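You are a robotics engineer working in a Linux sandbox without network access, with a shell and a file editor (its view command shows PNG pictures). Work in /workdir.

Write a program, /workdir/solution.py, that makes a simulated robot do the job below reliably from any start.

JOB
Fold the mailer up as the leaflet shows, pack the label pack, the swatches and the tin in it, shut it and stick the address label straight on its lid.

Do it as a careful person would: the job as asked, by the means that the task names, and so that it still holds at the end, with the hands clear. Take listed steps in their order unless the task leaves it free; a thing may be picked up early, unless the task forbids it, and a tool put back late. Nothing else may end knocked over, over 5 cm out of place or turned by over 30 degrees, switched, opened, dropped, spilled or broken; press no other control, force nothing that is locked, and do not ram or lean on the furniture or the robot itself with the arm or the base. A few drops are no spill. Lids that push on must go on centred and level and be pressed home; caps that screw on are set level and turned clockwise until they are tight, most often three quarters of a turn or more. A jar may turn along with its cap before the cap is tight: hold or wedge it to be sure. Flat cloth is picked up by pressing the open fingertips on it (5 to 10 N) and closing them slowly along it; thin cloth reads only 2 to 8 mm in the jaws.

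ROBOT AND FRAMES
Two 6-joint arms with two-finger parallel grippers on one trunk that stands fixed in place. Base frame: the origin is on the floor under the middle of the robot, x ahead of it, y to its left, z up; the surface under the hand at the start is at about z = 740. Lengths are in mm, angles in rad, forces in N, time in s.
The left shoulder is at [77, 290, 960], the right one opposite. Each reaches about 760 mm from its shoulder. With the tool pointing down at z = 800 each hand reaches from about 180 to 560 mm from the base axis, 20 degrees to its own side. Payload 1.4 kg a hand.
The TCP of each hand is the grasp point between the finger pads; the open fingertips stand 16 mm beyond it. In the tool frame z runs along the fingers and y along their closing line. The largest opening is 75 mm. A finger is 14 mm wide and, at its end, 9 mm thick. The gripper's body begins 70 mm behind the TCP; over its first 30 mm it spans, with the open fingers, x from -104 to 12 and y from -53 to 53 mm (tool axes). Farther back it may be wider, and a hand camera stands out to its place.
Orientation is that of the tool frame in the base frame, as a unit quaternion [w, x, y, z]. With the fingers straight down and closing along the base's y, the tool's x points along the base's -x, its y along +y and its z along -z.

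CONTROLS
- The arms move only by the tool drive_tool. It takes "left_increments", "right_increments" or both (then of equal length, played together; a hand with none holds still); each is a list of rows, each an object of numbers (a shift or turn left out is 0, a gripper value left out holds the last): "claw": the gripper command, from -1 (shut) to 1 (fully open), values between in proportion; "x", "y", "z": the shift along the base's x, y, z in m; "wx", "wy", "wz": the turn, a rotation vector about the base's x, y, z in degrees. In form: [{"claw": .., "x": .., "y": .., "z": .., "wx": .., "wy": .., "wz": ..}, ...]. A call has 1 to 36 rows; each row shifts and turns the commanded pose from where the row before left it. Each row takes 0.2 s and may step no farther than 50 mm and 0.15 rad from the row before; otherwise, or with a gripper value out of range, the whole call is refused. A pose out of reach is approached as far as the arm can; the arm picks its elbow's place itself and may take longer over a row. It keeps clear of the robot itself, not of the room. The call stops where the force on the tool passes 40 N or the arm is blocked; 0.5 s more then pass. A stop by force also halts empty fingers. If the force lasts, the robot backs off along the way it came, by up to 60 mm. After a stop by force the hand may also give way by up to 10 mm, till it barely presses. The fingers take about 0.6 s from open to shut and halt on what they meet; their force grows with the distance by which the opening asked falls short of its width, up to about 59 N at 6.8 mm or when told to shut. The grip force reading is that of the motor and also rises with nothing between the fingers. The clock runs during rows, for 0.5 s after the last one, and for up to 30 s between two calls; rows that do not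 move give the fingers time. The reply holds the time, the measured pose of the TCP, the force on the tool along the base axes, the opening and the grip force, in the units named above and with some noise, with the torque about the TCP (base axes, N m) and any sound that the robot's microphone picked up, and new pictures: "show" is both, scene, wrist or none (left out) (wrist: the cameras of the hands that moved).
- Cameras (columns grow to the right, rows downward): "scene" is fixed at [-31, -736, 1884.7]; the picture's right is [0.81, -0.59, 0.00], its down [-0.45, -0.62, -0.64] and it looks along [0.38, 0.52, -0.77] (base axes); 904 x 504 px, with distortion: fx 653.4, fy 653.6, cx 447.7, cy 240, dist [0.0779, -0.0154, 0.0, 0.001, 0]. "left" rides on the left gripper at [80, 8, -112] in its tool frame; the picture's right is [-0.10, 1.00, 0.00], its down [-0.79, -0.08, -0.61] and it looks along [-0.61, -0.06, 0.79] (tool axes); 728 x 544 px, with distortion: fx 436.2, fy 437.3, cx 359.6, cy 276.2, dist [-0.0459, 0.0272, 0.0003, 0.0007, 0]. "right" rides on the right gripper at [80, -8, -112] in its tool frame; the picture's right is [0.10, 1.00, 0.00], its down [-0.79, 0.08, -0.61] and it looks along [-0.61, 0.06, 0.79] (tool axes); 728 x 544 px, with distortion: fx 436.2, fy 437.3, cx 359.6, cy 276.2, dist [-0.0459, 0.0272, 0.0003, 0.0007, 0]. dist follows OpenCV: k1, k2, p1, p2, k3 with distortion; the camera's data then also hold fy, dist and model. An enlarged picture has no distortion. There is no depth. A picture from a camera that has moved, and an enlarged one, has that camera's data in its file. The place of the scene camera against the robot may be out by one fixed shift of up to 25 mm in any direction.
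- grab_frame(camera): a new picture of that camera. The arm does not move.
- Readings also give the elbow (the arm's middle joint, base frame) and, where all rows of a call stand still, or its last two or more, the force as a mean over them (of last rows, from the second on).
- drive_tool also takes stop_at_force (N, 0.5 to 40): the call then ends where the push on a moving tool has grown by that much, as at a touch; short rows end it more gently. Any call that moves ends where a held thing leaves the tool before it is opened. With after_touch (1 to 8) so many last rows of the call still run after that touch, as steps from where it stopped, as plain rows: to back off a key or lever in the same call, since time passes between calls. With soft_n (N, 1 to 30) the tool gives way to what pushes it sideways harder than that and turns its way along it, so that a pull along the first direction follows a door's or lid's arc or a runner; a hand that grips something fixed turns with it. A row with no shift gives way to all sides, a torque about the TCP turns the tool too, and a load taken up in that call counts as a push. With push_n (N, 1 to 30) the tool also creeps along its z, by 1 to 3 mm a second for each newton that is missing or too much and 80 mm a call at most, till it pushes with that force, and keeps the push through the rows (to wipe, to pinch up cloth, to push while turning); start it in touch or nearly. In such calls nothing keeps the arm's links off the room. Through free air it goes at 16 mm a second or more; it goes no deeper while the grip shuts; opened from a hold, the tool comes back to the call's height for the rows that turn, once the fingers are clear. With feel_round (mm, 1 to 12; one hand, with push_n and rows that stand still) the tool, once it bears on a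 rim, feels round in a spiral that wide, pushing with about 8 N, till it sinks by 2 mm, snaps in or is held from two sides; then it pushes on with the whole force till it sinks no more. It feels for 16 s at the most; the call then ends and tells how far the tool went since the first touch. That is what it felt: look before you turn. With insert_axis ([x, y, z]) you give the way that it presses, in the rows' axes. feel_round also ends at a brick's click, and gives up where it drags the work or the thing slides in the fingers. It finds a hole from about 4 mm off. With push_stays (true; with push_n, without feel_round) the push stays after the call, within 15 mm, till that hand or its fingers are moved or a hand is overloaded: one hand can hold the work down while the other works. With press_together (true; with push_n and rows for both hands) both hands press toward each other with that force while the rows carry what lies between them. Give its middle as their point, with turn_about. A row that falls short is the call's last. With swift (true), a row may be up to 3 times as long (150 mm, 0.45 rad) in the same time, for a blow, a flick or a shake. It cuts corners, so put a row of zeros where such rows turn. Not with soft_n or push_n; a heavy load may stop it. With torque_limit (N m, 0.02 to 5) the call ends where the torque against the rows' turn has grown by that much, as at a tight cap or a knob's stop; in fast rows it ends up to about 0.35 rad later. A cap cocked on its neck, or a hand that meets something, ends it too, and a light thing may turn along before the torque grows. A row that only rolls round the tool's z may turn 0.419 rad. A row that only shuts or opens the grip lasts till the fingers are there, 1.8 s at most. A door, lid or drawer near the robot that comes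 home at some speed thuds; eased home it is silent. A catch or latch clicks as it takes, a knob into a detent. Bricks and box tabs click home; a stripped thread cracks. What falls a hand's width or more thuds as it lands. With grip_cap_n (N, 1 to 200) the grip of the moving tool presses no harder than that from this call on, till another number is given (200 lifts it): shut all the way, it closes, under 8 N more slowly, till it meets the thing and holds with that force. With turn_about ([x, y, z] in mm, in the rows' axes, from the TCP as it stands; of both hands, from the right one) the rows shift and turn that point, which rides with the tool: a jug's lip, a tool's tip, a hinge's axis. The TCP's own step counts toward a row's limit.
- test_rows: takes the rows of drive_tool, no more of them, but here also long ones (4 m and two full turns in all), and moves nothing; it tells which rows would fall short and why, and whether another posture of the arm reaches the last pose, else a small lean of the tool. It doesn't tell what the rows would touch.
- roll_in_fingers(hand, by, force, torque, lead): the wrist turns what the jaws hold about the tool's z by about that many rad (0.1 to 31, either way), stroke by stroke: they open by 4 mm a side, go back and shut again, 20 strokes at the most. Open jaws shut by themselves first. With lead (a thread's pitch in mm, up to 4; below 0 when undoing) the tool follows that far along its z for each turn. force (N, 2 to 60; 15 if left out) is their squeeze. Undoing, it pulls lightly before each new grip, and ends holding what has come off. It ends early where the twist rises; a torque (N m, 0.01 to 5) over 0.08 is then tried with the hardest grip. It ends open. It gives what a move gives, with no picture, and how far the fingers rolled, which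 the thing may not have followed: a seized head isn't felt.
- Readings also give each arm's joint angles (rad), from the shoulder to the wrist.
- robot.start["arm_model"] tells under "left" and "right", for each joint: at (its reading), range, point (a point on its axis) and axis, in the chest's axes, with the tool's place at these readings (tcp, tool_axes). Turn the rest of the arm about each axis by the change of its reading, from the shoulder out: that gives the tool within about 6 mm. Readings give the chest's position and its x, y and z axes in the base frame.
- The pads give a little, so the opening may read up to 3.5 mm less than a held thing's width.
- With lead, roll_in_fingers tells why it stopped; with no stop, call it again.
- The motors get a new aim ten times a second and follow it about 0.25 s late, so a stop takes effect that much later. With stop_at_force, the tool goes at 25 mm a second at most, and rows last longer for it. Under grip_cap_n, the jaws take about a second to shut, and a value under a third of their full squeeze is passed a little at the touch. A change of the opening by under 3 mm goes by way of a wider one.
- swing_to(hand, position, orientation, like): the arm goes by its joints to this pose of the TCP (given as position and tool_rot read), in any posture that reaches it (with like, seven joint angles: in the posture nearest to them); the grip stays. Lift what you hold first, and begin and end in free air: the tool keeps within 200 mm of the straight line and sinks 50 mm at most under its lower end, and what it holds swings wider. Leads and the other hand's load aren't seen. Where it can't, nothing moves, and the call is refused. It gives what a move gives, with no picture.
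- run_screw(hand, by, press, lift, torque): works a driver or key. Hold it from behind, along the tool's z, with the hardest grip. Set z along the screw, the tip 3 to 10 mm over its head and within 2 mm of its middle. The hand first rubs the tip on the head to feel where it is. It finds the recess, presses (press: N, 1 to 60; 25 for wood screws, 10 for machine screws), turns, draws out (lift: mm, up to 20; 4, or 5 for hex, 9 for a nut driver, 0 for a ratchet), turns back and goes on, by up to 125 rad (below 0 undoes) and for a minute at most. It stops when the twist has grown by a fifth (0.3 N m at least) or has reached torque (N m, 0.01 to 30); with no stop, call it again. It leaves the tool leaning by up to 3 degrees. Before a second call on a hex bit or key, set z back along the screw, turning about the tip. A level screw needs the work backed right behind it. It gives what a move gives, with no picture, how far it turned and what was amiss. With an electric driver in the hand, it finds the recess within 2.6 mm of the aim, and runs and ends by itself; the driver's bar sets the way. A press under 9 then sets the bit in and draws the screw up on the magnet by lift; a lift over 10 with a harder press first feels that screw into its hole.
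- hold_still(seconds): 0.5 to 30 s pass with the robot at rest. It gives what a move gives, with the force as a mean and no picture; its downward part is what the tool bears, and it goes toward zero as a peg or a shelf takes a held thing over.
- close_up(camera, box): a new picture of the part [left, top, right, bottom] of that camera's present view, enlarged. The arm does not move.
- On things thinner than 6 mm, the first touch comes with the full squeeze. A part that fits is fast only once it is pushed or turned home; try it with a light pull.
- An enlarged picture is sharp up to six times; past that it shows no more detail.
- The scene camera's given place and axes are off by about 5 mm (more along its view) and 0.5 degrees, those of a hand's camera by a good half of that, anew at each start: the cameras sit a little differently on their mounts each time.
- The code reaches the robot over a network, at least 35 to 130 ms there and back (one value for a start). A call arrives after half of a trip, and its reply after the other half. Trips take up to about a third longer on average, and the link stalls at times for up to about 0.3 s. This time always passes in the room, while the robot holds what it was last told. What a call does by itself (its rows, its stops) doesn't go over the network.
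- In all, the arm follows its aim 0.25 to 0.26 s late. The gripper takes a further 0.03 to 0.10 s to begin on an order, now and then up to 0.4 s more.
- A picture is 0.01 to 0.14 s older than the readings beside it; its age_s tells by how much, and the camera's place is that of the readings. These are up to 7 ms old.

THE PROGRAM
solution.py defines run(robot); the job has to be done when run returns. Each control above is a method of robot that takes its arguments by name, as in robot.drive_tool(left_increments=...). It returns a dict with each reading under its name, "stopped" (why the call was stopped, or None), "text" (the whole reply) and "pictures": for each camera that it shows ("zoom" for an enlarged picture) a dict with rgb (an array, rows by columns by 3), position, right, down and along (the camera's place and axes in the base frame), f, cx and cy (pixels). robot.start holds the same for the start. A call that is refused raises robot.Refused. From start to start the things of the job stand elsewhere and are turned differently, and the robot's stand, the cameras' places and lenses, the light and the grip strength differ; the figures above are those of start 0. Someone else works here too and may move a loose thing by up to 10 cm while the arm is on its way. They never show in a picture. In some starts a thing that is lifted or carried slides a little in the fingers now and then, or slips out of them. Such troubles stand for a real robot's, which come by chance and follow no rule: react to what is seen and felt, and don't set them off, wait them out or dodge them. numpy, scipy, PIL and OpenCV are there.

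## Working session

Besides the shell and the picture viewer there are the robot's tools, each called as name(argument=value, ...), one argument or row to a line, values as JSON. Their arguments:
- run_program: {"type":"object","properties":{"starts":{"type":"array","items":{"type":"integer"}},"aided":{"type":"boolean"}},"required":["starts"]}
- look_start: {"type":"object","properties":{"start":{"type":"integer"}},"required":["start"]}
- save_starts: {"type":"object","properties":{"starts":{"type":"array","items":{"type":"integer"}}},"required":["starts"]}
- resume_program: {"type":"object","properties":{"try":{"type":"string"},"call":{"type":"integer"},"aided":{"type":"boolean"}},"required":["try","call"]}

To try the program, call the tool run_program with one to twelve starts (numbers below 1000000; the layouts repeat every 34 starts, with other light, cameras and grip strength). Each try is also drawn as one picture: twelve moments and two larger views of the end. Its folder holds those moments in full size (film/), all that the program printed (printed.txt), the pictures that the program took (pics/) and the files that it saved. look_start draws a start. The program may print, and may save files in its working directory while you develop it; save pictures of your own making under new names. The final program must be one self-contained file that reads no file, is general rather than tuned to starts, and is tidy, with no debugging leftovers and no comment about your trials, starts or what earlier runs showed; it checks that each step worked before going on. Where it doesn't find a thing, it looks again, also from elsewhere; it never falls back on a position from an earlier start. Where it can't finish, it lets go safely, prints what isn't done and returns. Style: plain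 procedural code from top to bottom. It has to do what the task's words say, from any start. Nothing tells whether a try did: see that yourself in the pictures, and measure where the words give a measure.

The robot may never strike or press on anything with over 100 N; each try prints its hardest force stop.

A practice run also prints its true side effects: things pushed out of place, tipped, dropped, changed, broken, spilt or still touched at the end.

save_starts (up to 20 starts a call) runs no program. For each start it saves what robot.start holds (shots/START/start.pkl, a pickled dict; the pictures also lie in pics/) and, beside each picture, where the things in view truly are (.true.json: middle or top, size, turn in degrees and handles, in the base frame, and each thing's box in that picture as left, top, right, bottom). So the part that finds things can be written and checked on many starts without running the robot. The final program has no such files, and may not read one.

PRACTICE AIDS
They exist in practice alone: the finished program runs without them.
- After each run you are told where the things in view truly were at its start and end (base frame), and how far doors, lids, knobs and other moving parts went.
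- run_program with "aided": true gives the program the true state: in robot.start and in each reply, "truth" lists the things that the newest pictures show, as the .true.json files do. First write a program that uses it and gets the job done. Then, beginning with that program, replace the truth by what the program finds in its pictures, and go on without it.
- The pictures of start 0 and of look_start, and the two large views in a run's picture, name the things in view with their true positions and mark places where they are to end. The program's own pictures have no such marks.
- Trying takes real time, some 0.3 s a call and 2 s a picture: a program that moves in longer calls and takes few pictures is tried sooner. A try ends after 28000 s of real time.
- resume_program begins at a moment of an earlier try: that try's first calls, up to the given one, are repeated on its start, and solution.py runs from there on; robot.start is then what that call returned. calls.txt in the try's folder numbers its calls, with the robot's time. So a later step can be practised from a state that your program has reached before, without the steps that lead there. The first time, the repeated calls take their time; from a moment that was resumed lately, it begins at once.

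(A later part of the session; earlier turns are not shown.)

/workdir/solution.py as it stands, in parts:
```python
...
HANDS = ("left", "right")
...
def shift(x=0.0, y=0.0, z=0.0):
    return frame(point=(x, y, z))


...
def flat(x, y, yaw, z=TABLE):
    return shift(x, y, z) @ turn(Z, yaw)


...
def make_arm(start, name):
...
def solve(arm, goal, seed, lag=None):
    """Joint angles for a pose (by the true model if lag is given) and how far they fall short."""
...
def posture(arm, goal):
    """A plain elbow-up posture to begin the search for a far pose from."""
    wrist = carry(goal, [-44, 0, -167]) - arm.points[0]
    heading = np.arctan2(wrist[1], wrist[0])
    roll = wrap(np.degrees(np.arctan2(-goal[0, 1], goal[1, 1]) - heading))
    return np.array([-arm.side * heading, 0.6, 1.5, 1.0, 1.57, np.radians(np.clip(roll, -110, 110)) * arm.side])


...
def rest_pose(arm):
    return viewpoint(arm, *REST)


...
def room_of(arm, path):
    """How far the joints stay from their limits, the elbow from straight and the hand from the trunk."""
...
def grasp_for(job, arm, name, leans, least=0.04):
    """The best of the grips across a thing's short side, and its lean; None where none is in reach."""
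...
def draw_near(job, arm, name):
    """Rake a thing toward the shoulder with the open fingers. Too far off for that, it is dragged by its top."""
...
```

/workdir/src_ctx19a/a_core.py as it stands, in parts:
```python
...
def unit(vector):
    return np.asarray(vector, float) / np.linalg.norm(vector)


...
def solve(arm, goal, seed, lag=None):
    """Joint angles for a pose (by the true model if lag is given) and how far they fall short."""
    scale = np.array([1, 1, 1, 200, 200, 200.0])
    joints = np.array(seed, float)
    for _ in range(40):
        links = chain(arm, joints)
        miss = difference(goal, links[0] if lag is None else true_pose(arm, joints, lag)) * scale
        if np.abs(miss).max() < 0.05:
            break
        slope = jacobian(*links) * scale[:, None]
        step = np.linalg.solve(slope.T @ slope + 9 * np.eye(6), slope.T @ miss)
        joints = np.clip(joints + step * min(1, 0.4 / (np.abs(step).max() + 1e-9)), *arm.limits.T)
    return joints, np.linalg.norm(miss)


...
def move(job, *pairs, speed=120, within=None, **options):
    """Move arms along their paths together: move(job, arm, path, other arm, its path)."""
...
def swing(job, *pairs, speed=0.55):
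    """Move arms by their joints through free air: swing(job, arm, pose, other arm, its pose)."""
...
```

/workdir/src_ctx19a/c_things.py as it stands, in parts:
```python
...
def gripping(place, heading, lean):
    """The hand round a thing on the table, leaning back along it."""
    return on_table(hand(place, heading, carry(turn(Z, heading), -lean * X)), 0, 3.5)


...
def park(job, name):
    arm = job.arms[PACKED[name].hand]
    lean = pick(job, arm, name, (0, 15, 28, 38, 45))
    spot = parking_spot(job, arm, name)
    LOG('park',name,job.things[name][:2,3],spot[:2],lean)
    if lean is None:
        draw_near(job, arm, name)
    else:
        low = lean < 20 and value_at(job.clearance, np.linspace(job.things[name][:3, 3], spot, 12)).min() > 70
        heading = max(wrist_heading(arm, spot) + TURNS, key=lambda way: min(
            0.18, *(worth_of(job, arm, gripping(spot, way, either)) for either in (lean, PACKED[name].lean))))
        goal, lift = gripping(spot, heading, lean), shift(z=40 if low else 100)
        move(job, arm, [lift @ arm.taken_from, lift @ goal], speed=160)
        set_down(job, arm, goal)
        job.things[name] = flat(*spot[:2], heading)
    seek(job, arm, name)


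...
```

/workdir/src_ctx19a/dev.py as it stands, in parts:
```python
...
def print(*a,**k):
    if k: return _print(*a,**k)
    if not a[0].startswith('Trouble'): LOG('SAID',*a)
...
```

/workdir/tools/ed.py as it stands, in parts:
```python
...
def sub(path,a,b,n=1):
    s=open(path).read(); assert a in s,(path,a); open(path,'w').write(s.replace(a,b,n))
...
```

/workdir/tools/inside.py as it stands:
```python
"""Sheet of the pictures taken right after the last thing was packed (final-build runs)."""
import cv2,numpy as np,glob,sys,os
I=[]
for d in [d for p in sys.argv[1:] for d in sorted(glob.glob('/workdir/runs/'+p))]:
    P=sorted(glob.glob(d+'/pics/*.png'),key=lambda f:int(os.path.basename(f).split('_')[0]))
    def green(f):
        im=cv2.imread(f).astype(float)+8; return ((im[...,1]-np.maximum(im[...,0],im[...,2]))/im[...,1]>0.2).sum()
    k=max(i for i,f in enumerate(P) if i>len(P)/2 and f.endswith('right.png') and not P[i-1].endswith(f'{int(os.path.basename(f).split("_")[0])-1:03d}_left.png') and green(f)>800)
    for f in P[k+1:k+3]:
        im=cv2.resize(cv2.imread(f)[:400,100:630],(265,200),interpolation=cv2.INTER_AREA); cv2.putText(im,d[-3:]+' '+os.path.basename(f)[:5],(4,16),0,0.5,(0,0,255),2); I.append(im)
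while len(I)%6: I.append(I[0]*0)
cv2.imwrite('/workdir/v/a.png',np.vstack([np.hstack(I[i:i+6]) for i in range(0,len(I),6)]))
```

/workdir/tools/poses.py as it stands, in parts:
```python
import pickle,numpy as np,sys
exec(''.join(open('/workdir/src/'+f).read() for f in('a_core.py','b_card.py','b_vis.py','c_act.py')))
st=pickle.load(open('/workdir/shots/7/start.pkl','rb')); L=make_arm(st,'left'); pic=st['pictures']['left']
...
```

```bash
cd /workdir; tail -26 runs/106_start236/calls.txt | tr '\n' ';'; echo; python3 - <<'E'
import json,glob,cv2,numpy as np
for f in sorted(glob.glob('/workdir/runs/106_start236/pics/*json'))[-6:]:
    d=json.load(open(f));print(f[-16:],d.get('position'),d.get('along'))
F=sorted(glob.glob('/workdir/runs/106_start236/film/*.png'))
print(F[-3:])
ims=[cv2.resize(cv2.imread(f),(600,400)) for f in F[6:12]]
cv2.imwrite('/workdir/v/a.png',np.vstack([np.hstack(ims[:3]),np.hstack(ims[3:])]))
E
cat > /tmp/t3.py <<'E'
import pickle,numpy as np,itertools,sys,traceback
G={'__name__':'sol'};exec(compile(open('/workdir/solution.py').read(),'solution.py','exec'),G);globals().update({k:v for k,v in G.items() if not k.startswith('__')})
st=pickle.load(open('/workdir/shots/11/start.pkl','rb'))
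def fsend(job,arms,commands,**o):
    for arm,c in zip(arms,commands):
        print('  ',[f.name for f in traceback.extract_stack()][1:-1],np.round(arm.goal[:3,3]),np.round(arm.aim,2))
        arm.joints=arm.aim.copy();arm.command=c[-1][0];arm.pose=arm.goal;arm.force=np.zeros(3)
G['send']=fsend
arms=[make_arm(st,h) for h in HANDS]
for a in arms:
    a.aim=solve(a,rest_pose(a),posture(a,rest_pose(a)))[0];a.goal=a.pose=rest_pose(a);a.joints=a.aim.copy();a.command=a.aim.copy();a.force=np.zeros(3)
job=SimpleNamespace(arms=arms,things={'label pack':flat(599,311,73,748)},clearance=np.full((1,1),200.))
p,l=grasp_for(job,arms[0],'label pack',(0,15,28,38,45));print(l,p if p is None else np.round(p,2))
if p is not None: print(room_of(arms[0],[p]),room_of(arms[0],[shift(z=105)@p]))
draw_near(job,arms[0],'label pack')
E
OMP_NUM_THREADS=1 python3 /tmp/t3.py
```

```text
42 58.1 s grab_frame;43 62.5 s drive_tool;44 63.9 s hold_still;45 64.0 s grab_frame;46 64.3 s grab_frame;47 89.4 s drive_tool;48 90.9 s hold_still;49 91.0 s grab_frame;50 91.2 s grab_frame;51 98.5 s drive_tool;52 100.0 s hold_still;53 100.1 s grab_frame;54 102.3 s drive_tool;55 103.1 s drive_tool;56 104.0 s drive_tool;57 104.8 s drive_tool;58 107.7 s drive_tool;59 108.6 s drive_tool;60 109.9 s swing_to;61 110.8 s swing_to;62 113.7 s drive_tool;63 114.7 s swing_to;64 115.5 s swing_to;65 116.6 s swing_to;66 117.6 s swing_to;67 118.5 s swing_to;
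s/051_right.json [338.7, -198.2, 1039.4] [-0.3774, 0.2651, -0.8872]
cs/055_left.json [283.7, 402.0, 1028.5] [0.3998, -0.8377, -0.372]
s/056_right.json [284.0, -402.9, 1028.9] [0.3962, 0.8405, -0.3696]
cs/060_left.json [273.2, 412.1, 1017.1] [0.3599, -0.8248, -0.4361]
s/061_right.json [294.5, -391.2, 1026.1] [0.4145, 0.8461, -0.335]
cs/065_left.json [520.1, 125.0, 836.2] [0.3865, 0.9146, -0.1191]
['/workdir/runs/106_start236/film/09_104s.png', '/workdir/runs/106_start236/film/10_117s.png', '/workdir/runs/106_start236/film/11_119s.png']
45 [[-2.1000e-01 -9.6000e-01  2.1000e-01  5.9569e+02]
 [-6.8000e-01  2.9000e-01  6.8000e-01  3.0018e+02]
 [-7.1000e-01  0.0000e+00 -7.1000e-01  7.5976e+02]
 [ 0.0000e+00  0.0000e+00  0.0000e+00  1.0000e+00]]
0.2753064105600128 0.05437591200116598
   ['draw_near', 'go_above', 'swing', 'move'] [639. 312. 812.] [-0.02  1.06  0.89  0.64  1.58  0.  ]
   ['draw_near', 'move'] [639. 312. 762.] [-0.02  1.13  0.96  0.5   1.58  0.  ]
   ['draw_near', 'move'] [537. 310. 832.] [-0.02  1.03  0.83  1.16  1.58  0.  ]
```

View /workdir/v/a.png

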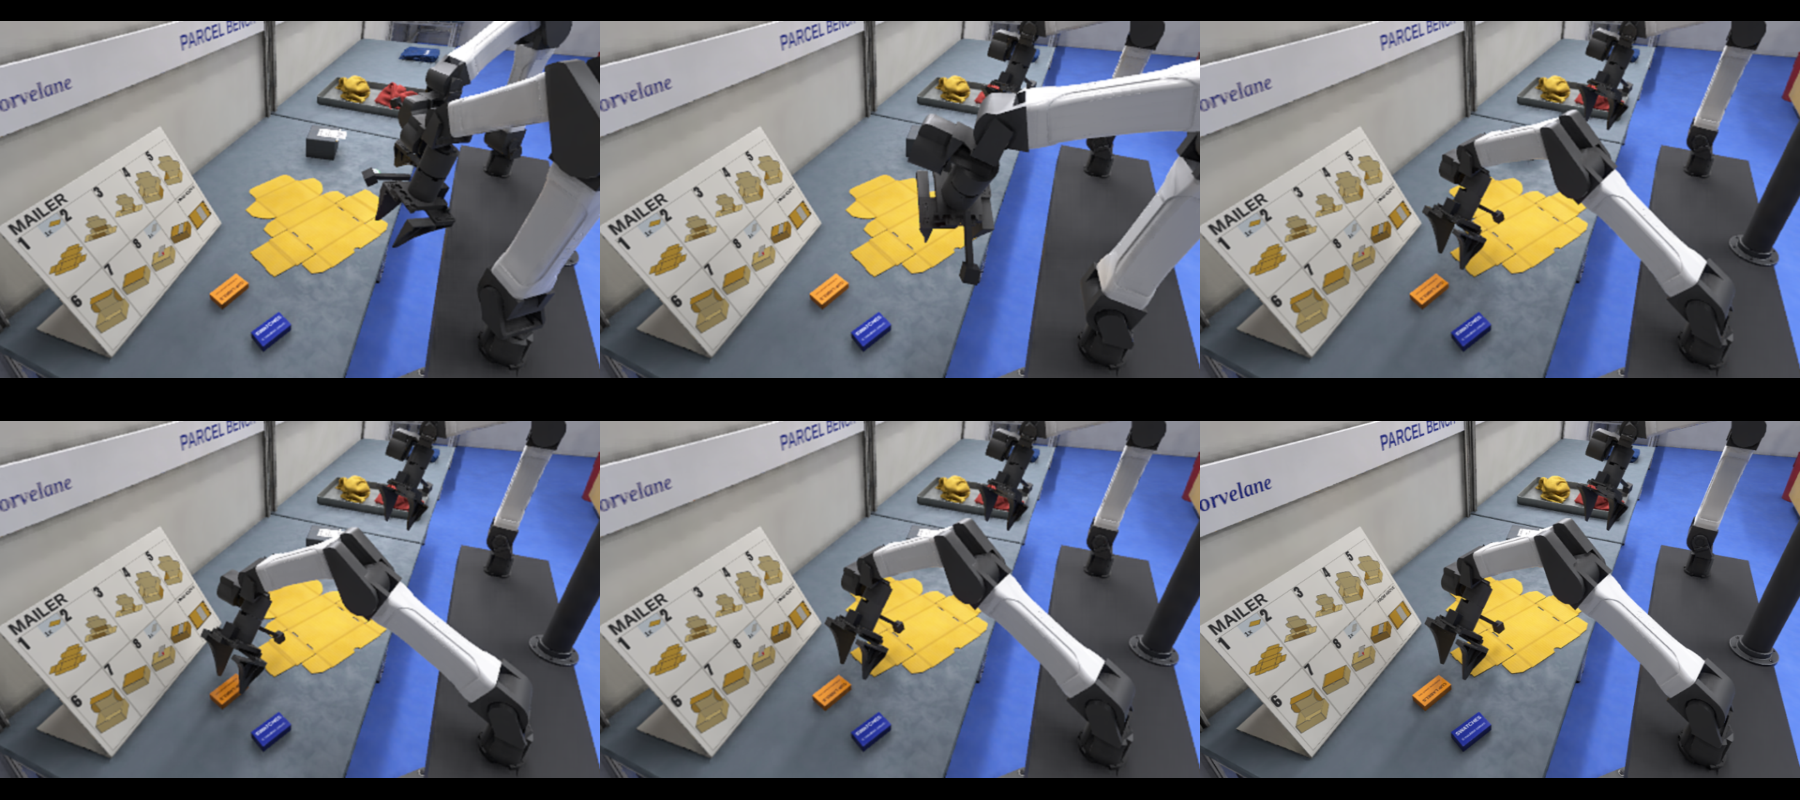

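```bash
cd /workdir; for r in 102 103 105 106; do for d in runs/${r}_*; do echo -n "$(date -r $d/calls.txt +%H:%M) "; done; echo "| $r first pic $(date -r $(ls runs/${r}_*/pics/*.png | head -1) +%H:%M)"; done; cat > /tmp/t4.py <<'E'
exec(open('/tmp/t3.py').read().split("job=Simple")[0])
a=arms[0]
for yaw in (73,78):
 for x in (599,610):
  job=SimpleNamespace(arms=arms,things={'label pack':flat(x,311,yaw,748)},clearance=np.full((1,1),200.))
  p=gripping(np.array([x,311,748.]),yaw,45)
  for s in ((0,0,0),(0,0,100),(-25,0,100),(-45,0,100)):
    q=shift(*s)@p;j,sh=solve(a,q,posture(a,q));print(x,yaw,s,round(room_of(a,[q]),2),np.round(j,2))
E
OMP_NUM_THREADS=1 python3 /tmp/t4.py
```

```text
00:00 00:00 00:00 00:00 | 102 first pic 00:00
00:00 00:00 00:00 00:00 00:00 00:00 00:00 00:00 | 103 first pic 00:00
00:00 00:00 00:00 00:00 00:00 00:00 00:00 00:00 00:00 00:00 00:00 00:00 | 105 first pic 00:00
00:00 00:00 00:00 00:00 00:00 00:00 00:00 00:00 00:00 00:00 00:00 00:00 | 106 first pic 00:00
599 73 (0, 0, 0) 0.28 [0.16 1.2  0.91 0.9  2.35 1.38]
599 73 (0, 0, 100) 0.08 [0.16 1.1  0.71 1.2  2.35 1.38]
599 73 (-25, 0, 100) 0.37 [0.17 0.94 1.01 1.07 2.35 1.39]
599 73 (-45, 0, 100) 0.54 [0.18 0.84 1.18 1.   2.35 1.4 ]
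610 73 (0, 0, 0) 0.14 [0.16 1.27 0.77 0.96 2.35 1.37]
610 73 (0, 0, 100) -0.15 [0.16 1.21 0.49 1.31 2.35 1.37]
610 73 (-25, 0, 100) 0.26 [0.16 1.   0.89 1.12 2.35 1.39]
610 73 (-45, 0, 100) 0.45 [0.17 0.89 1.09 1.03 2.35 1.39]
599 78 (0, 0, 0) 0.07 [0.16 1.3  0.7  1.09 2.36 1.5 ]
599 78 (0, 0, 100) -0.39 [0.16 1.33 0.24 1.52 2.36 1.5 ]
599 78 (-25, 0, 100) 0.2 [0.17 1.03 0.84 1.24 2.36 1.51]
599 78 (-45, 0, 100) 0.39 [0.18 0.92 1.05 1.15 2.36 1.52]
610 78 (0, 0, 0) -0.17 [0.16 1.42 0.46 1.21 2.35 1.5 ]
610 78 (0, 0, 100) -0.8 [0.16 1.44 0.03 1.54 2.35 1.5 ]
610 78 (-25, 0, 100) 0.05 [0.17 1.11 0.68 1.31 2.36 1.51]
610 78 (-45, 0, 100) 0.3 [0.17 0.97 0.94 1.19 2.36 1.52]
```

```bash
cd /workdir/src; python3 - <<'E'
exec(open('/workdir/tools/ed.py').read())
sub('a_core.py','''        step = np.linalg.solve(slope.T @ slope + 9 * np.eye(6), slope.T @ miss)
''','''        for _ in range(2):  # A joint that stands at its limit leaves the rest of the way to the others.
            step = np.linalg.solve(slope.T @ slope + 9 * np.eye(6), slope.T @ miss)
            slope[:, np.where(step > 0, joints >= arm.limits[:, 1], joints <= arm.limits[:, 0])] = 0
''')
sub('c_things.py','''        move(job, arm, [lift @ arm.taken_from, lift @ goal], speed=160)
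''','''        away = (arm.taken_from[:3, 3] - arm.points[0])[:2]
        inward = shift(*-unit(away) * np.interp(np.linalg.norm(away), [430, 490], [0, 15 if low else 40]))
        move(job, arm, [inward @ lift @ arm.taken_from, lift @ goal], speed=160)
''')
E
cd ..; ./mk final; cp solution.py solution_v5.py; awk 'length>120' solution.py | wc -l
cat > /tmp/t5.py <<'E'
exec(open('/tmp/t3.py').read().split("job=Simple")[0])
a=arms[0]
job=SimpleNamespace(arms=arms,things={'label pack':flat(604,311,77,748)},clearance=np.full((1,1),200.))
p=gripping(np.array([604,311,748.]),77,45)
swing(job,a,p@shift(z=-75));move(job,a,[p,shift(z=25)@p]);a.taken_from=p
G['pick']=lambda *k:45;G['seek']=lambda *k:1;G['parking_spot']=lambda *k:np.array([400,400,740.])
park(job,'label pack');swing(job,a,rest_pose(a))
E
OMP_NUM_THREADS=1 timeout 20 python3 /tmp/t5.py 2>&1 | tail -7
cat >> solution.py <<'E'


import time as _time
_BEGUN, _take = _time.monotonic(), take_readings


def take_readings(job, reply):
    if _time.monotonic() - _BEGUN > 39.5 * 60 or reply.get("time", 0) > 1400:
        raise RuntimeError("practice cut-off")
    _take(job, reply)
E
python3 -m py_compile solution.py && echo ok
```

```text
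0
   ['swing', 'move'] [590. 248. 813.] [0.26 1.38 0.29 1.47 2.36 1.62]
   ['move'] [601. 300. 785.] [0.16 1.27 0.61 1.15 2.36 1.47]
   ['park', 'move'] [390. 395. 860.] [-0.21 -0.02  2.51 -0.14  1.77  0.2 ]
   ['park', 'set_down', 'move'] [343. 369. 813.] [-0.13 -0.02  2.78 -0.4   1.83  0.26]
   ['swing', 'move'] [336. 287. 964.] [-0.1  -0.12  1.98  1.04  1.08 -1.14]
ok
```

run_program(
  starts=[236,243,244,245,246,247,248],
)

```text
start 236: the program ran to its end; ended at 1270 s after 670 calls; force stops 0; side effects: none; picture: runs/107_start236/film.png
truly, at the start (base frame, mm): mailer middle [471.0, -3.0, 741.0], turned -116.0 degrees; label pack middle [599.0, 311.0, 748.0], turned 73.0 degrees; mailer inside top [475.0, -5.0, 743.0], turned -116.0 degrees; swatches middle [462.0, 362.0, 748.0], turned -115.0 degrees; tin middle [414.0, -322.0, 748.0], turned 153.0 degrees; address label middle [604.0, -420.0, 815.0], turned -79.0 degrees; mailer right front ear middle [338.0, -72.0, 741.0], turned to -0.0 degrees (shut 90.0, open 0.0); mailer right inner wall middle [383.0, -182.0, 741.0], turned to 0.0 degrees (shut 90.0, open 0.0); mailer right wall top middle [399.0, -151.0, 741.0], turned to 0.0 degrees (shut 90.0, open 0.0); mailer right outer wall middle [414.0, -120.0, 741.0], turned to -0.0 degrees (shut 90.0, open 0.0); mailer front wall middle [391.0, 37.0, 741.0], turned to 0.0 degrees (shut 90.0, open 0.0); mailer left front ear middle [445.0, 145.0, 741.0], turned to -0.0 degrees (shut 90.0, open 0.0); mailer right back ear middle [498.0, -151.0, 741.0], turned to 0.0 degrees (shut 90.0, open 0.0); mailer left outer wall middle [529.0, 114.0, 741.0], turned to -0.0 degrees (shut 90.0, open 0.0); mailer left wall top middle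 [544.0, 145.0, 741.0], turned to 0.0 degrees (shut 90.0, open 0.0); mailer back wall middle [553.0, -43.0, 741.0], turned to -0.0 degrees (shut 90.0, open 0.0)
truly, at the end (base frame, mm): mailer middle [446.0, 8.0, 741.0], turned -72.0 degrees; address label middle [466.0, -17.0, 804.0], turned -73.0 degrees; mailer left wall top middle [416.0, 98.0, 805.0], turned to 77.0 degrees (shut 90.0, open 0.0); mailer right front ear middle [441.0, -94.0, 775.0], turned to 89.8 degrees (shut 90.0, open 0.0); mailer right wall top middle [476.0, -83.0, 805.0], turned to 77.3 degrees (shut 90.0, open 0.0); mailer left outer wall middle [415.0, 101.0, 773.0], turned to 89.7 degrees (shut 90.0, open 0.0); mailer left front ear middle [381.0, 86.0, 775.0], turned to 89.8 degrees (shut 90.0, open 0.0); mailer right outer wall middle [477.0, -86.0, 773.0], turned to 89.7 degrees (shut 90.0, open 0.0); mailer left inner wall middle [417.0, 94.0, 775.0], turned to 102.4 degrees (shut 90.0, open 0.0); mailer right inner wall middle [475.0, -79.0, 775.0], turned to 102.2 degrees (shut 90.0, open 0.0); mailer left back ear middle [450.0, 109.0, 774.0], turned to 89.5 degrees (shut 90.0, open 0.0); mailer front wall middle [386.0, -12.0, 773.0], turned to 83.1 degrees (shut 90.0, open 0.0); mailer tuck flap middle [403.0, -7.0, 772.0], turned to 95.2 degrees (shut 90.0, open 0.0); mailer lid middle [454.0, 10.0, 802.0], turned to 98.2 degrees (shut 90.0, open 0.0); label feeder middle [634.0, -414.0, 777.0], turned -79.0 degrees; mailer back wall middle [505.0, 27.0, 773.0], turned to 84.0 degrees (shut 90.0, open 0.0)
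truly, parts that move: mailer right front ear turns from 90 (shut) to 0 (open) degrees: -0 at the start, -65.9 to 170.5 on the way, 89.8 at the end; mailer right inner wall turns from 90 (shut) to 0 (open) degrees: 0 at the start, 0 to 129.9 on the way, 102.2 at the end; mailer right wall top turns from 90 (shut) to 0 (open) degrees: 0 at the start, -0.8 to 82.7 on the way, 77.3 at the end; mailer right outer wall turns from 90 (shut) to 0 (open) degrees: -0 at the start, -0.2 to 90.5 on the way, 89.7 at the end; mailer front wall turns from 90 (shut) to 0 (open) degrees: 0 at the start, 0 to 157.5 on the way, 83.1 at the end; mailer left front ear turns from 90 (shut) to 0 (open) degrees: -0 at the start, -59.6 to 172 on the way, 89.8 at the end; mailer right back ear turns from 90 (shut) to 0 (open) degrees: 0 at the start, 0 to 172 on the way, 89.5 at the end; mailer left outer wall turns from 90 (shut) to 0 (open) degrees: -0 at the start, -0.2 to 90.4 on the way, 89.7 at the end
The mailer is folded, packed, shut and labelled.

start 243: the program ran to its end; ended at 1255 s after 677 calls; force stops 0; side effects: none; picture: runs/107_start243/film.png
truly, at the start (base frame, mm): mailer middle [421.0, 36.0, 741.0], turned -116.0 degrees; label pack middle [383.0, 343.0, 748.0], turned -179.0 degrees; mailer inside top [424.0, 35.0, 743.0], turned -116.0 degrees; swatches middle [301.0, 245.0, 748.0], turned 50.0 degrees; tin middle [461.0, -504.0, 748.0], turned -39.0 degrees; address label middle [517.0, -293.0, 815.0], turned -109.0 degrees; mailer front wall middle [340.0, 76.0, 741.0], turned to 0.0 degrees (shut 90.0, open 0.0); mailer right front ear middle [287.0, -33.0, 741.0], turned to -0.0 degrees (shut 90.0, open 0.0); mailer left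 front ear middle [394.0, 184.0, 741.0], turned to -0.0 degrees (shut 90.0, open 0.0); mailer right outer wall middle [363.0, -80.0, 741.0], turned to -0.0 degrees (shut 90.0, open 0.0); mailer left outer wall middle [478.0, 153.0, 741.0], turned to -0.0 degrees (shut 90.0, open 0.0); mailer right wall top middle [348.0, -112.0, 741.0], turned to 0.0 degrees (shut 90.0, open 0.0); mailer left wall top middle [493.0, 185.0, 741.0], turned to 0.0 degrees (shut 90.0, open 0.0); mailer back wall middle [502.0, -3.0, 741.0], turned to -0.0 degrees (shut 90.0, open 0.0); mailer right inner wall middle [333.0, -143.0, 741.0], turned to 0.0 degrees (shut 90.0, open 0.0); mailer left inner wall middle [508.0, 215.0, 741.0], turned to 0.0 degrees (shut 90.0, open 0.0)
truly, at the end (base frame, mm): mailer middle [432.0, -9.0, 741.0], turned -74.0 degrees; address label middle [436.0, -36.0, 804.0], turned -74.0 degrees; mailer left wall top middle [406.0, 83.0, 805.0], turned to 79.1 degrees (shut 90.0, open 0.0); mailer right wall top middle [458.0, -100.0, 805.0], turned to 78.1 degrees (shut 90.0, open 0.0); label feeder middle [546.0, -303.0, 777.0], turned -109.0 degrees; mailer left outer wall middle [405.0, 86.0, 773.0], turned to 89.7 degrees (shut 90.0, open 0.0); mailer right outer wall middle [459.0, -103.0, 773.0], turned to 89.7 degrees (shut 90.0, open 0.0); mailer right inner wall middle [457.0, -97.0, 775.0], turned to 102.2 degrees (shut 90.0, open 0.0); mailer left inner wall middle [407.0, 80.0, 775.0], turned to 100.8 degrees (shut 90.0, open 0.0); mailer left lid wing middle [410.0, 76.0, 779.0], turned to 88.4 degrees (shut 90.0, open 0.0); mailer front wall middle [375.0, -25.0, 773.0], turned to 89.6 degrees (shut 90.0, open 0.0); mailer tuck flap middle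 [380.0, -23.0, 772.0], turned to 90.6 degrees (shut 90.0, open 0.0); mailer lid middle [433.0, -8.0, 802.0], turned to 92.1 degrees (shut 90.0, open 0.0); mailer back wall middle [488.0, 7.0, 773.0], turned to 90.2 degrees (shut 90.0, open 0.0)
truly, parts that move: mailer front wall turns from 90 (shut) to 0 (open) degrees: 0 at the start, 0 to 157.8 on the way, 89.6 at the end; mailer right front ear turns from 90 (shut) to 0 (open) degrees: -0 at the start, -66.9 to 168.6 on the way, 89.5 at the end; mailer left front ear turns from 90 (shut) to 0 (open) degrees: -0 at the start, -60.8 to 172 on the way, 89.5 at the end; mailer right outer wall turns from 90 (shut) to 0 (open) degrees: -0 at the start, -0.2 to 90.6 on the way, 89.7 at the end; mailer left outer wall turns from 90 (shut) to 0 (open) degrees: -0 at the start, -0.2 to 90.5 on the way, 89.7 at the end; mailer right wall top turns from 90 (shut) to 0 (open) degrees: 0 at the start, -0.4 to 85.4 on the way, 78.1 at the end; mailer left wall top turns from 90 (shut) to 0 (open) degrees: 0 at the start, 0 to 84.9 on the way, 79.1 at the end; mailer back wall turns from 90 (shut) to 0 (open) degrees: -0 at the start, -0.1 to 92.3 on the way, 90.2 at the end
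The mailer is folded, packed, shut and labelled.

start 244: the program ran to its end; ended at 1326 s after 732 calls; force stops 0; side effects: none; picture: runs/107_start244/film.png
truly, at the start (base frame, mm): mailer middle [507.0, 55.0, 741.0], turned 142.0 degrees; label pack middle [387.0, 394.0, 748.0], turned 154.0 degrees; mailer inside top [504.0, 52.0, 743.0], turned 142.0 degrees; swatches middle [638.0, 220.0, 748.0], turned 76.0 degrees; tin middle [346.0, -279.0, 748.0], turned 167.0 degrees; address label middle [564.0, -402.0, 815.0], turned -102.0 degrees; mailer tuck flap middle [342.0, -152.0, 741.0], turned to -0.0 degrees (shut 90.0, open 0.0); mailer lid middle [395.0, -85.0, 741.0], turned to -0.0 degrees (shut 90.0, open 0.0); mailer right inner wall middle [351.0, 179.0, 741.0], turned to 0.0 degrees (shut 90.0, open 0.0); mailer right wall top middle [378.0, 158.0, 741.0], turned to 0.0 degrees (shut 90.0, open 0.0); mailer right lid wing middle [308.0, -17.0, 741.0], turned to 0.0 degrees (shut 90.0, open 0.0); mailer right back ear middle [356.0, 61.0, 741.0], turned to 0.0 degrees (shut 90.0, open 0.0); mailer right outer wall middle [405.0, 136.0, 741.0], turned to -0.0 degrees (shut 90.0, open 0.0); mailer left lid wing middle [481.0, -154.0, 741.0], turned to 0.0 degrees (shut 90.0, open 0.0); mailer back wall middle [450.0, -16.0, 741.0], turned to -0.0 degrees (shut 90.0, open 0.0); mailer right front ear middle [467.0, 201.0, 741.0], turned to -0.0 degrees (shut 90.0, open 0.0)
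truly, at the end (base frame, mm): mailer middle [436.0, -6.0, 741.0], turned -74.0 degrees; address label middle [447.0, -27.0, 804.0], turned -75.0 degrees; mailer right wall top middle [463.0, -98.0, 805.0], turned to 78.4 degrees (shut 90.0, open 0.0); mailer right front ear middle [431.0, -107.0, 772.0], turned to 89.5 degrees (shut 90.0, open 0.0); mailer left wall top middle [410.0, 85.0, 805.0], turned to 78.1 degrees (shut 90.0, open 0.0); mailer right outer wall middle [464.0, -101.0, 773.0], turned to 89.7 degrees (shut 90.0, open 0.0); mailer right inner wall middle [462.0, -95.0, 775.0], turned to 101.9 degrees (shut 90.0, open 0.0); mailer left outer wall middle [409.0, 88.0, 773.0], turned to 89.7 degrees (shut 90.0, open 0.0); mailer left inner wall middle [411.0, 81.0, 775.0], turned to 101.5 degrees (shut 90.0, open 0.0); mailer front wall middle [379.0, -23.0, 773.0], turned to 89.1 degrees (shut 90.0, open 0.0); mailer tuck flap middle [389.0, -20.0, 772.0], turned to 94.3 degrees (shut 90.0, open 0.0); mailer lid middle [440.0, -5.0, 802.0], turned to 94.8 degrees (shut 90.0, open 0.0); label feeder middle [594.0, -408.0, 777.0], turned -103.0 degrees; mailer back wall middle [494.0, 10.0, 773.0], turned to 87.6 degrees (shut 90.0, open 0.0)
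truly, parts that move: mailer tuck flap turns from 90 (shut) to 0 (open) degrees: -0 at the start, -0 to 166.7 on the way, 94.3 at the end; mailer lid turns from 90 (shut) to 0 (open) degrees: -0 at the start, -8.2 to 95.9 on the way, 94.8 at the end; mailer right inner wall turns from 90 (shut) to 0 (open) degrees: 0 at the start, 0 to 136.2 on the way, 101.9 at the end; mailer right wall top turns from 90 (shut) to 0 (open) degrees: 0 at the start, -1 to 83.8 on the way, 78.4 at the end; mailer right lid wing turns from 90 (shut) to 0 (open) degrees: 0 at the start, -2.8 to 89.8 on the way, 87.9 at the end; mailer right back ear turns from 90 (shut) to 0 (open) degrees: 0 at the start, 0 to 172 on the way, 89.6 at the end; mailer right outer wall turns from 90 (shut) to 0 (open) degrees: -0 at the start, -0.1 to 90.5 on the way, 89.7 at the end; mailer left lid wing turns from 90 (shut) to 0 (open) degrees: 0 at the start, -2.6 to 89 on the way, 88.6 at the end
The mailer is folded, packed, shut and labelled.

start 245: the program ran to its end; ended at 1257 s after 687 calls; force stops 0; side effects: none; picture: runs/107_start245/film.png
truly, at the start (base frame, mm): mailer middle [362.0, -96.0, 741.0], turned -94.0 degrees; label pack middle [389.0, 230.0, 748.0], turned -74.0 degrees; mailer inside top [366.0, -96.0, 743.0], turned -94.0 degrees; swatches middle [363.0, 394.0, 748.0], turned -22.0 degrees; tin middle [265.0, -374.0, 748.0], turned 79.0 degrees; address label middle [540.0, -438.0, 815.0], turned -63.0 degrees; mailer left wall top middle [374.0, 69.0, 741.0], turned to 0.0 degrees (shut 90.0, open 0.0); mailer left inner wall middle [377.0, 103.0, 741.0], turned to 0.0 degrees (shut 90.0, open 0.0); mailer left front ear middle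 [282.0, 31.0, 741.0], turned to -0.0 degrees (shut 90.0, open 0.0); mailer left outer wall middle [372.0, 34.0, 741.0], turned to -0.0 degrees (shut 90.0, open 0.0); mailer right outer wall middle [353.0, -226.0, 741.0], turned to -0.0 degrees (shut 90.0, open 0.0); mailer right wall top middle [351.0, -260.0, 741.0], turned to 0.0 degrees (shut 90.0, open 0.0); mailer right front ear middle [265.0, -210.0, 741.0], turned to -0.0 degrees (shut 90.0, open 0.0); mailer right inner wall middle [348.0, -295.0, 741.0], turned to 0.0 degrees (shut 90.0, open 0.0); mailer left back ear middle [460.0, 19.0, 741.0], turned to 0.0 degrees (shut 90.0, open 0.0); mailer right back ear middle [443.0, -223.0, 741.0], turned to 0.0 degrees (shut 90.0, open 0.0)
truly, at the end (base frame, mm): mailer middle [413.0, -24.0, 741.0], turned -74.0 degrees; address label middle [420.0, -40.0, 804.0], turned -75.0 degrees; mailer right wall top middle [439.0, -116.0, 805.0], turned to 79.0 degrees (shut 90.0, open 0.0); mailer left wall top middle [388.0, 68.0, 805.0], turned to 78.1 degrees (shut 90.0, open 0.0); mailer right outer wall middle [440.0, -119.0, 773.0], turned to 89.7 degrees (shut 90.0, open 0.0); mailer right inner wall middle [438.0, -113.0, 775.0], turned to 101.3 degrees (shut 90.0, open 0.0); mailer left outer wall middle [387.0, 71.0, 773.0], turned to 89.7 degrees (shut 90.0, open 0.0); mailer left inner wall middle [389.0, 64.0, 775.0], turned to 102.2 degrees (shut 90.0, open 0.0); mailer front wall middle [356.0, -40.0, 773.0], turned to 89.2 degrees (shut 90.0, open 0.0); mailer tuck flap middle [360.0, -39.0, 772.0], turned to 85.7 degrees (shut 90.0, open 0.0); leaflet middle [627.0, 345.0, 873.0], turned -92.0 degrees; mailer lid middle [416.0, -23.0, 802.0],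 turned to 93.6 degrees (shut 90.0, open 0.0); label feeder middle [567.0, -424.0, 777.0], turned -63.0 degrees; mailer back wall middle [471.0, -8.0, 773.0], turned to 88.7 degrees (shut 90.0, open 0.0)
truly, parts that move: mailer left wall top turns from 90 (shut) to 0 (open) degrees: 0 at the start, -0.6 to 84.8 on the way, 78.1 at the end; mailer left inner wall turns from 90 (shut) to 0 (open) degrees: 0 at the start, 0 to 136.6 on the way, 102.2 at the end; mailer left front ear turns from 90 (shut) to 0 (open) degrees: -0 at the start, -57 to 169 on the way, 89.5 at the end; mailer left outer wall turns from 90 (shut) to 0 (open) degrees: -0 at the start, -0.2 to 90.5 on the way, 89.7 at the end; mailer right outer wall turns from 90 (shut) to 0 (open) degrees: -0 at the start, -0.2 to 90.4 on the way, 89.7 at the end; mailer right wall top turns from 90 (shut) to 0 (open) degrees: 0 at the start, -0.2 to 85.8 on the way, 79 at the end; mailer right front ear turns from 90 (shut) to 0 (open) degrees: -0 at the start, -62.9 to 172 on the way, 89.5 at the end; mailer right inner wall turns from 90 (shut) to 0 (open) degrees: 0 at the start, 0 to 131.2 on the way, 101.3 at the end
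The mailer is folded, packed, shut and labelled.

start 246: the program ran to its end; ended at 1171 s after 659 calls; force stops 0; side effects: none; picture: runs/107_start246/film.png
truly, at the start (base frame, mm): mailer middle [421.0, -64.0, 741.0], turned -151.0 degrees; label pack middle [375.0, 299.0, 748.0], turned -24.0 degrees; mailer inside top [423.0, -68.0, 743.0], turned -151.0 degrees; swatches middle [365.0, 408.0, 748.0], turned 129.0 degrees; tin middle [386.0, -478.0, 748.0], turned -133.0 degrees; address label middle [575.0, -426.0, 815.0], turned -95.0 degrees; mailer front wall middle [377.0, 15.0, 741.0], turned to 0.0 degrees (shut 90.0, open 0.0); mailer right front ear middle [272.0, -45.0, 741.0], turned to -0.0 degrees (shut 90.0, open 0.0); mailer left front ear middle [484.0, 73.0, 741.0], turned to -0.0 degrees (shut 90.0, open 0.0); mailer right outer wall middle [307.0, -127.0, 741.0], turned to -0.0 degrees (shut 90.0, open 0.0); mailer left outer wall middle [535.0, -1.0, 741.0], turned to -0.0 degrees (shut 90.0, open 0.0); mailer right wall top middle [277.0, -144.0, 741.0], turned to 0.0 degrees (shut 90.0, open 0.0); mailer left wall top middle [565.0, 16.0, 741.0], turned to 0.0 degrees (shut 90.0, open 0.0); mailer right inner wall middle [247.0, -161.0, 741.0], turned to 0.0 degrees (shut 90.0, open 0.0); mailer left inner wall middle [595.0, 33.0, 741.0], turned to 0.0 degrees (shut 90.0, open 0.0); mailer back wall middle [465.0, -143.0, 741.0], turned to -0.0 degrees (shut 90.0, open 0.0)
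truly, at the end (base frame, mm): mailer middle [437.0, -14.0, 741.0], turned -75.0 degrees; address label middle [441.0, -37.0, 804.0], turned -75.0 degrees; mailer right wall top middle [462.0, -106.0, 805.0], turned to 77.2 degrees (shut 90.0, open 0.0); mailer left wall top middle [413.0, 78.0, 805.0], turned to 76.2 degrees (shut 90.0, open 0.0); mailer right front ear middle [430.0, -114.0, 772.0], turned to 89.5 degrees (shut 90.0, open 0.0); mailer right outer wall middle [463.0, -109.0, 773.0], turned to 89.7 degrees (shut 90.0, open 0.0); mailer left outer wall middle [412.0, 82.0, 773.0], turned to 89.7 degrees (shut 90.0, open 0.0); mailer right inner wall middle [461.0, -102.0, 775.0], turned to 102.5 degrees (shut 90.0, open 0.0); mailer left inner wall middle [414.0, 75.0, 775.0], turned to 103.3 degrees (shut 90.0, open 0.0); mailer front wall middle [380.0, -29.0, 773.0], turned to 88.9 degrees (shut 90.0, open 0.0); mailer tuck flap middle [386.0, -27.0, 772.0], turned to 90.4 degrees (shut 90.0, open 0.0); mailer lid middle [440.0, -13.0, 802.0], turned to 93.6 degrees (shut 90.0, open 0.0); label feeder middle [605.0, -429.0, 777.0], turned -95.0 degrees; mailer back wall middle [495.0, 2.0, 773.0], turned to 88.7 degrees (shut 90.0, open 0.0); leaflet middle [706.0, 201.0, 873.0], turned -73.0 degrees
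truly, parts that move: mailer front wall turns from 90 (shut) to 0 (open) degrees: 0 at the start, 0 to 156.4 on the way, 88.9 at the end; mailer right front ear turns from 90 (shut) to 0 (open) degrees: -0 at the start, -63 to 171.7 on the way, 89.5 at the end; mailer left front ear turns from 90 (shut) to 0 (open) degrees: -0 at the start, -56 to 169.3 on the way, 89.5 at the end; mailer right outer wall turns from 90 (shut) to 0 (open) degrees: -0 at the start, -0.2 to 90.5 on the way, 89.7 at the end; mailer left outer wall turns from 90 (shut) to 0 (open) degrees: -0 at the start, -0.2 to 90.5 on the way, 89.7 at the end; mailer right wall top turns from 90 (shut) to 0 (open) degrees: 0 at the start, -0.3 to 83.5 on the way, 77.2 at the end; mailer left wall top turns from 90 (shut) to 0 (open) degrees: 0 at the start, -0.1 to 81.7 on the way, 76.2 at the end; mailer right inner wall turns from 90 (shut) to 0 (open) degrees: 0 at the start, 0 to 133.1 on the way, 102.5 at the end
The mailer is folded, packed, shut and labelled.

start 247: the program ran to its end; ended at 1246 s after 681 calls; force stops 0; side effects: none; picture: runs/107_start247/film.png
truly, at the start (base frame, mm): mailer middle [429.0, 28.0, 741.0], turned 112.0 degrees; label pack middle [492.0, 328.0, 748.0], turned 41.0 degrees; mailer inside top [425.0, 27.0, 743.0], turned 112.0 degrees; swatches middle [393.0, 389.0, 748.0], turned 68.0 degrees; tin middle [267.0, -252.0, 748.0], turned -166.0 degrees; address label middle [394.0, -382.0, 815.0], turned -94.0 degrees; mailer left lid wing middle [305.0, -142.0, 741.0], turned to 0.0 degrees (shut 90.0, open 0.0); mailer left back ear middle [393.0, -118.0, 741.0], turned to 0.0 degrees (shut 90.0, open 0.0); mailer lid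 middle [263.0, -40.0, 741.0], turned to -0.0 degrees (shut 90.0, open 0.0); mailer back wall middle [345.0, -6.0, 741.0], turned to -0.0 degrees (shut 90.0, open 0.0); mailer tuck flap middle [185.0, -73.0, 741.0], turned to -0.0 degrees (shut 90.0, open 0.0); mailer right back ear middle [300.0, 106.0, 741.0], turned to 0.0 degrees (shut 90.0, open 0.0); mailer right wall top middle [366.0, 181.0, 741.0], turned to 0.0 degrees (shut 90.0, open 0.0); mailer right outer wall middle [379.0, 149.0, 741.0], turned to -0.0 degrees (shut 90.0, open 0.0); mailer right inner wall middle [353.0, 212.0, 741.0], turned to 0.0 degrees (shut 90.0, open 0.0); mailer left outer wall middle [479.0, -92.0, 741.0], turned to -0.0 degrees (shut 90.0, open 0.0)
truly, at the end (base frame, mm): mailer middle [420.0, -23.0, 741.0], turned -72.0 degrees; address label middle [424.0, -38.0, 804.0], turned -72.0 degrees; label feeder middle [425.0, -384.0, 777.0], turned -94.0 degrees; mailer right wall top middle [448.0, -113.0, 805.0], turned to 77.9 degrees (shut 90.0, open 0.0); mailer left wall top middle [391.0, 68.0, 805.0], turned to 76.7 degrees (shut 90.0, open 0.0); mailer right outer wall middle [449.0, -117.0, 773.0], turned to 89.7 degrees (shut 90.0, open 0.0); mailer right inner wall middle [447.0, -110.0, 775.0], turned to 102.3 degrees (shut 90.0, open 0.0); mailer left outer wall middle [390.0, 71.0, 773.0], turned to 89.8 degrees (shut 90.0, open 0.0); mailer left inner wall middle [392.0, 65.0, 775.0], turned to 103.5 degrees (shut 90.0, open 0.0); mailer front wall middle [363.0, -41.0, 773.0], turned to 89.0 degrees (shut 90.0, open 0.0); mailer tuck flap middle [368.0, -39.0, 772.0], turned to 90.5 degrees (shut 90.0, open 0.0); mailer lid middle [421.0, -22.0, 802.0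], turned to 92.2 degrees (shut 90.0, open 0.0); mailer back wall middle [476.0, -5.0, 773.0], turned to 90.1 degrees (shut 90.0, open 0.0); leaflet middle [764.0, 343.0, 873.0], turned -87.0 degrees
truly, parts that move: mailer left lid wing turns from 90 (shut) to 0 (open) degrees: 0 at the start, -2.3 to 89.6 on the way, 87.9 at the end; mailer left back ear turns from 90 (shut) to 0 (open) degrees: 0 at the start, 0 to 172 on the way, 89.6 at the end; mailer lid turns from 90 (shut) to 0 (open) degrees: -0 at the start, -9 to 96.9 on the way, 92.2 at the end; mailer back wall turns from 90 (shut) to 0 (open) degrees: -0 at the start, -0.1 to 92.3 on the way, 90.1 at the end; mailer tuck flap turns from 90 (shut) to 0 (open) degrees: -0 at the start, -0.2 to 156.8 on the way, 90.5 at the end; mailer right back ear turns from 90 (shut) to 0 (open) degrees: 0 at the start, 0 to 172 on the way, 89.5 at the end; mailer right wall top turns from 90 (shut) to 0 (open) degrees: 0 at the start, 0 to 83.9 on the way, 77.9 at the end; mailer right outer wall turns from 90 (shut) to 0 (open) degrees: -0 at the start, -0.2 to 90.4 on the way, 89.7 at the end
The mailer is folded, packed, shut and labelled.

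start 248: the program ran to its end; ended at 1088 s after 532 calls; force stops 0; side effects: none; picture: runs/107_start248/film.png
truly, at the start (base frame, mm): mailer middle [293.0, -72.0, 741.0], turned -99.0 degrees; label pack middle [514.0, 242.0, 748.0], turned 31.0 degrees; mailer inside top [297.0, -73.0, 743.0], turned -99.0 degrees; swatches middle [457.0, 159.0, 748.0], turned -9.0 degrees; tin middle [560.0, -284.0, 748.0], turned 165.0 degrees; address label middle [506.0, -445.0, 815.0], turned -80.0 degrees; mailer left wall top middle [320.0, 90.0, 741.0], turned to 0.0 degrees (shut 90.0, open 0.0); mailer left outer wall middle [314.0, 56.0, 741.0], turned to -0.0 degrees (shut 90.0, open 0.0); mailer right back ear middle [362.0, -206.0, 741.0], turned to 0.0 degrees (shut 90.0, open 0.0); mailer left inner wall middle [325.0, 124.0, 741.0], turned to 0.0 degrees (shut 90.0, open 0.0); mailer right outer wall middle [272.0, -201.0, 741.0], turned to -0.0 degrees (shut 90.0, open 0.0); mailer right wall top middle [267.0, -235.0, 741.0], turned to 0.0 degrees (shut 90.0, open 0.0); mailer left back ear middle [401.0, 33.0, 741.0], turned to 0.0 degrees (shut 90.0, open 0.0); mailer right inner wall middle [261.0, -269.0, 741.0], turned to 0.0 degrees (shut 90.0, open 0.0); mailer left front ear middle [225.0, 62.0, 741.0], turned to -0.0 degrees (shut 90.0, open 0.0); mailer right lid wing middle [453.0, -210.0, 741.0], turned to 0.0 degrees (shut 90.0, open 0.0)
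truly, at the end (base frame, mm): mailer middle [402.0, -3.0, 741.0], turned -80.0 degrees; label pack middle [512.0, 288.0, 748.0], turned -2.0 degrees; mailer inside top [406.0, -2.0, 743.0], turned -80.0 degrees; swatches middle [385.0, 324.0, 748.0], turned 3.0 degrees; tin middle [338.0, -377.0, 748.0], turned 96.0 degrees; address label middle [506.0, -445.0, 815.0], turned -80.0 degrees; mailer left inner wall middle [369.0, 191.0, 754.0], turned to 21.1 degrees (shut 90.0, open 0.0); mailer right wall top middle [425.0, -139.0, 794.0], turned to 27.5 degrees (shut 90.0, open 0.0); mailer right inner wall middle [420.0, -111.0, 809.0], turned to 79.7 degrees (shut 90.0, open 0.0); mailer left wall top middle [374.0, 160.0, 742.0], turned to 0.6 degrees (shut 90.0, open 0.0); mailer right front ear middle [382.0, -104.0, 774.0], turned to 87.0 degrees (shut 90.0, open 0.0); mailer right outer wall middle [421.0, -119.0, 766.0], turned to 51.3 degrees (shut 90.0, open 0.0); mailer left front ear middle [350.0, 87.0, 774.0], turned to 85.9 degrees (shut 90.0, open 0.0); mailer left outer wall middle [380.0, 126.0, 742.0], turned to 0.3 degrees (shut 90.0, open 0.0); mailer left back ear middle [447.0, 104.0, 781.0], turned to 83.5 degrees (shut 90.0, open 0.0); mailer left lid wing middle [530.0, 131.0, 823.0], turned to -1.1 degrees (shut 90.0, open 0.0)
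truly, parts that move: mailer left wall top turns from 90 (shut) to 0 (open) degrees: 0 at the start, 0 to 10.9 on the way, 0.6 at the end; mailer left outer wall turns from 90 (shut) to 0 (open) degrees: -0 at the start, -0.2 to 1.1 on the way, 0.3 at the end; mailer right back ear turns from 90 (shut) to 0 (open) degrees: 0 at the start, 0 to 172 on the way, 89 at the end; mailer left inner wall turns from 90 (shut) to 0 (open) degrees: 0 at the start, -0.2 to 50.9 on the way, 21.1 at the end; mailer right outer wall turns from 90 (shut) to 0 (open) degrees: -0 at the start, -0.2 to 90.5 on the way, 51.3 at the end; mailer right wall top turns from 90 (shut) to 0 (open) degrees: 0 at the start, -1.9 to 70.9 on the way, 27.5 at the end; mailer left back ear turns from 90 (shut) to 0 (open) degrees: 0 at the start, 0 to 172 on the way, 83.5 at the end; mailer right inner wall turns from 90 (shut) to 0 (open) degrees: 0 at the start, -0.1 to 137.4 on the way, 79.7 at the end
Trouble: a side wall did not lock.
Trouble: a side wall did not lock.
Trouble: a side wall did not lock.
Giving up: could not lock a side wall. Not done: fold the mailer, pack it, shut it, stick the address label on.
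```

```bash
cd /workdir; cp solution_v5.py solution.py; python3 -m py_compile solution.py && echo compiled; grep -c -E "_BEGUN|cut-off|LOG\(|MARK\(|open\(" solution.py; tail -3 solution.py; timeout 45 python3 tools/inside.py '106_start239' '106_start24*' '107_start236' '107_start24[3-7]'
```

```text
compiled
0
            return
        del steps[task]
    print("The mailer is folded, packed, shut and labelled.")
```

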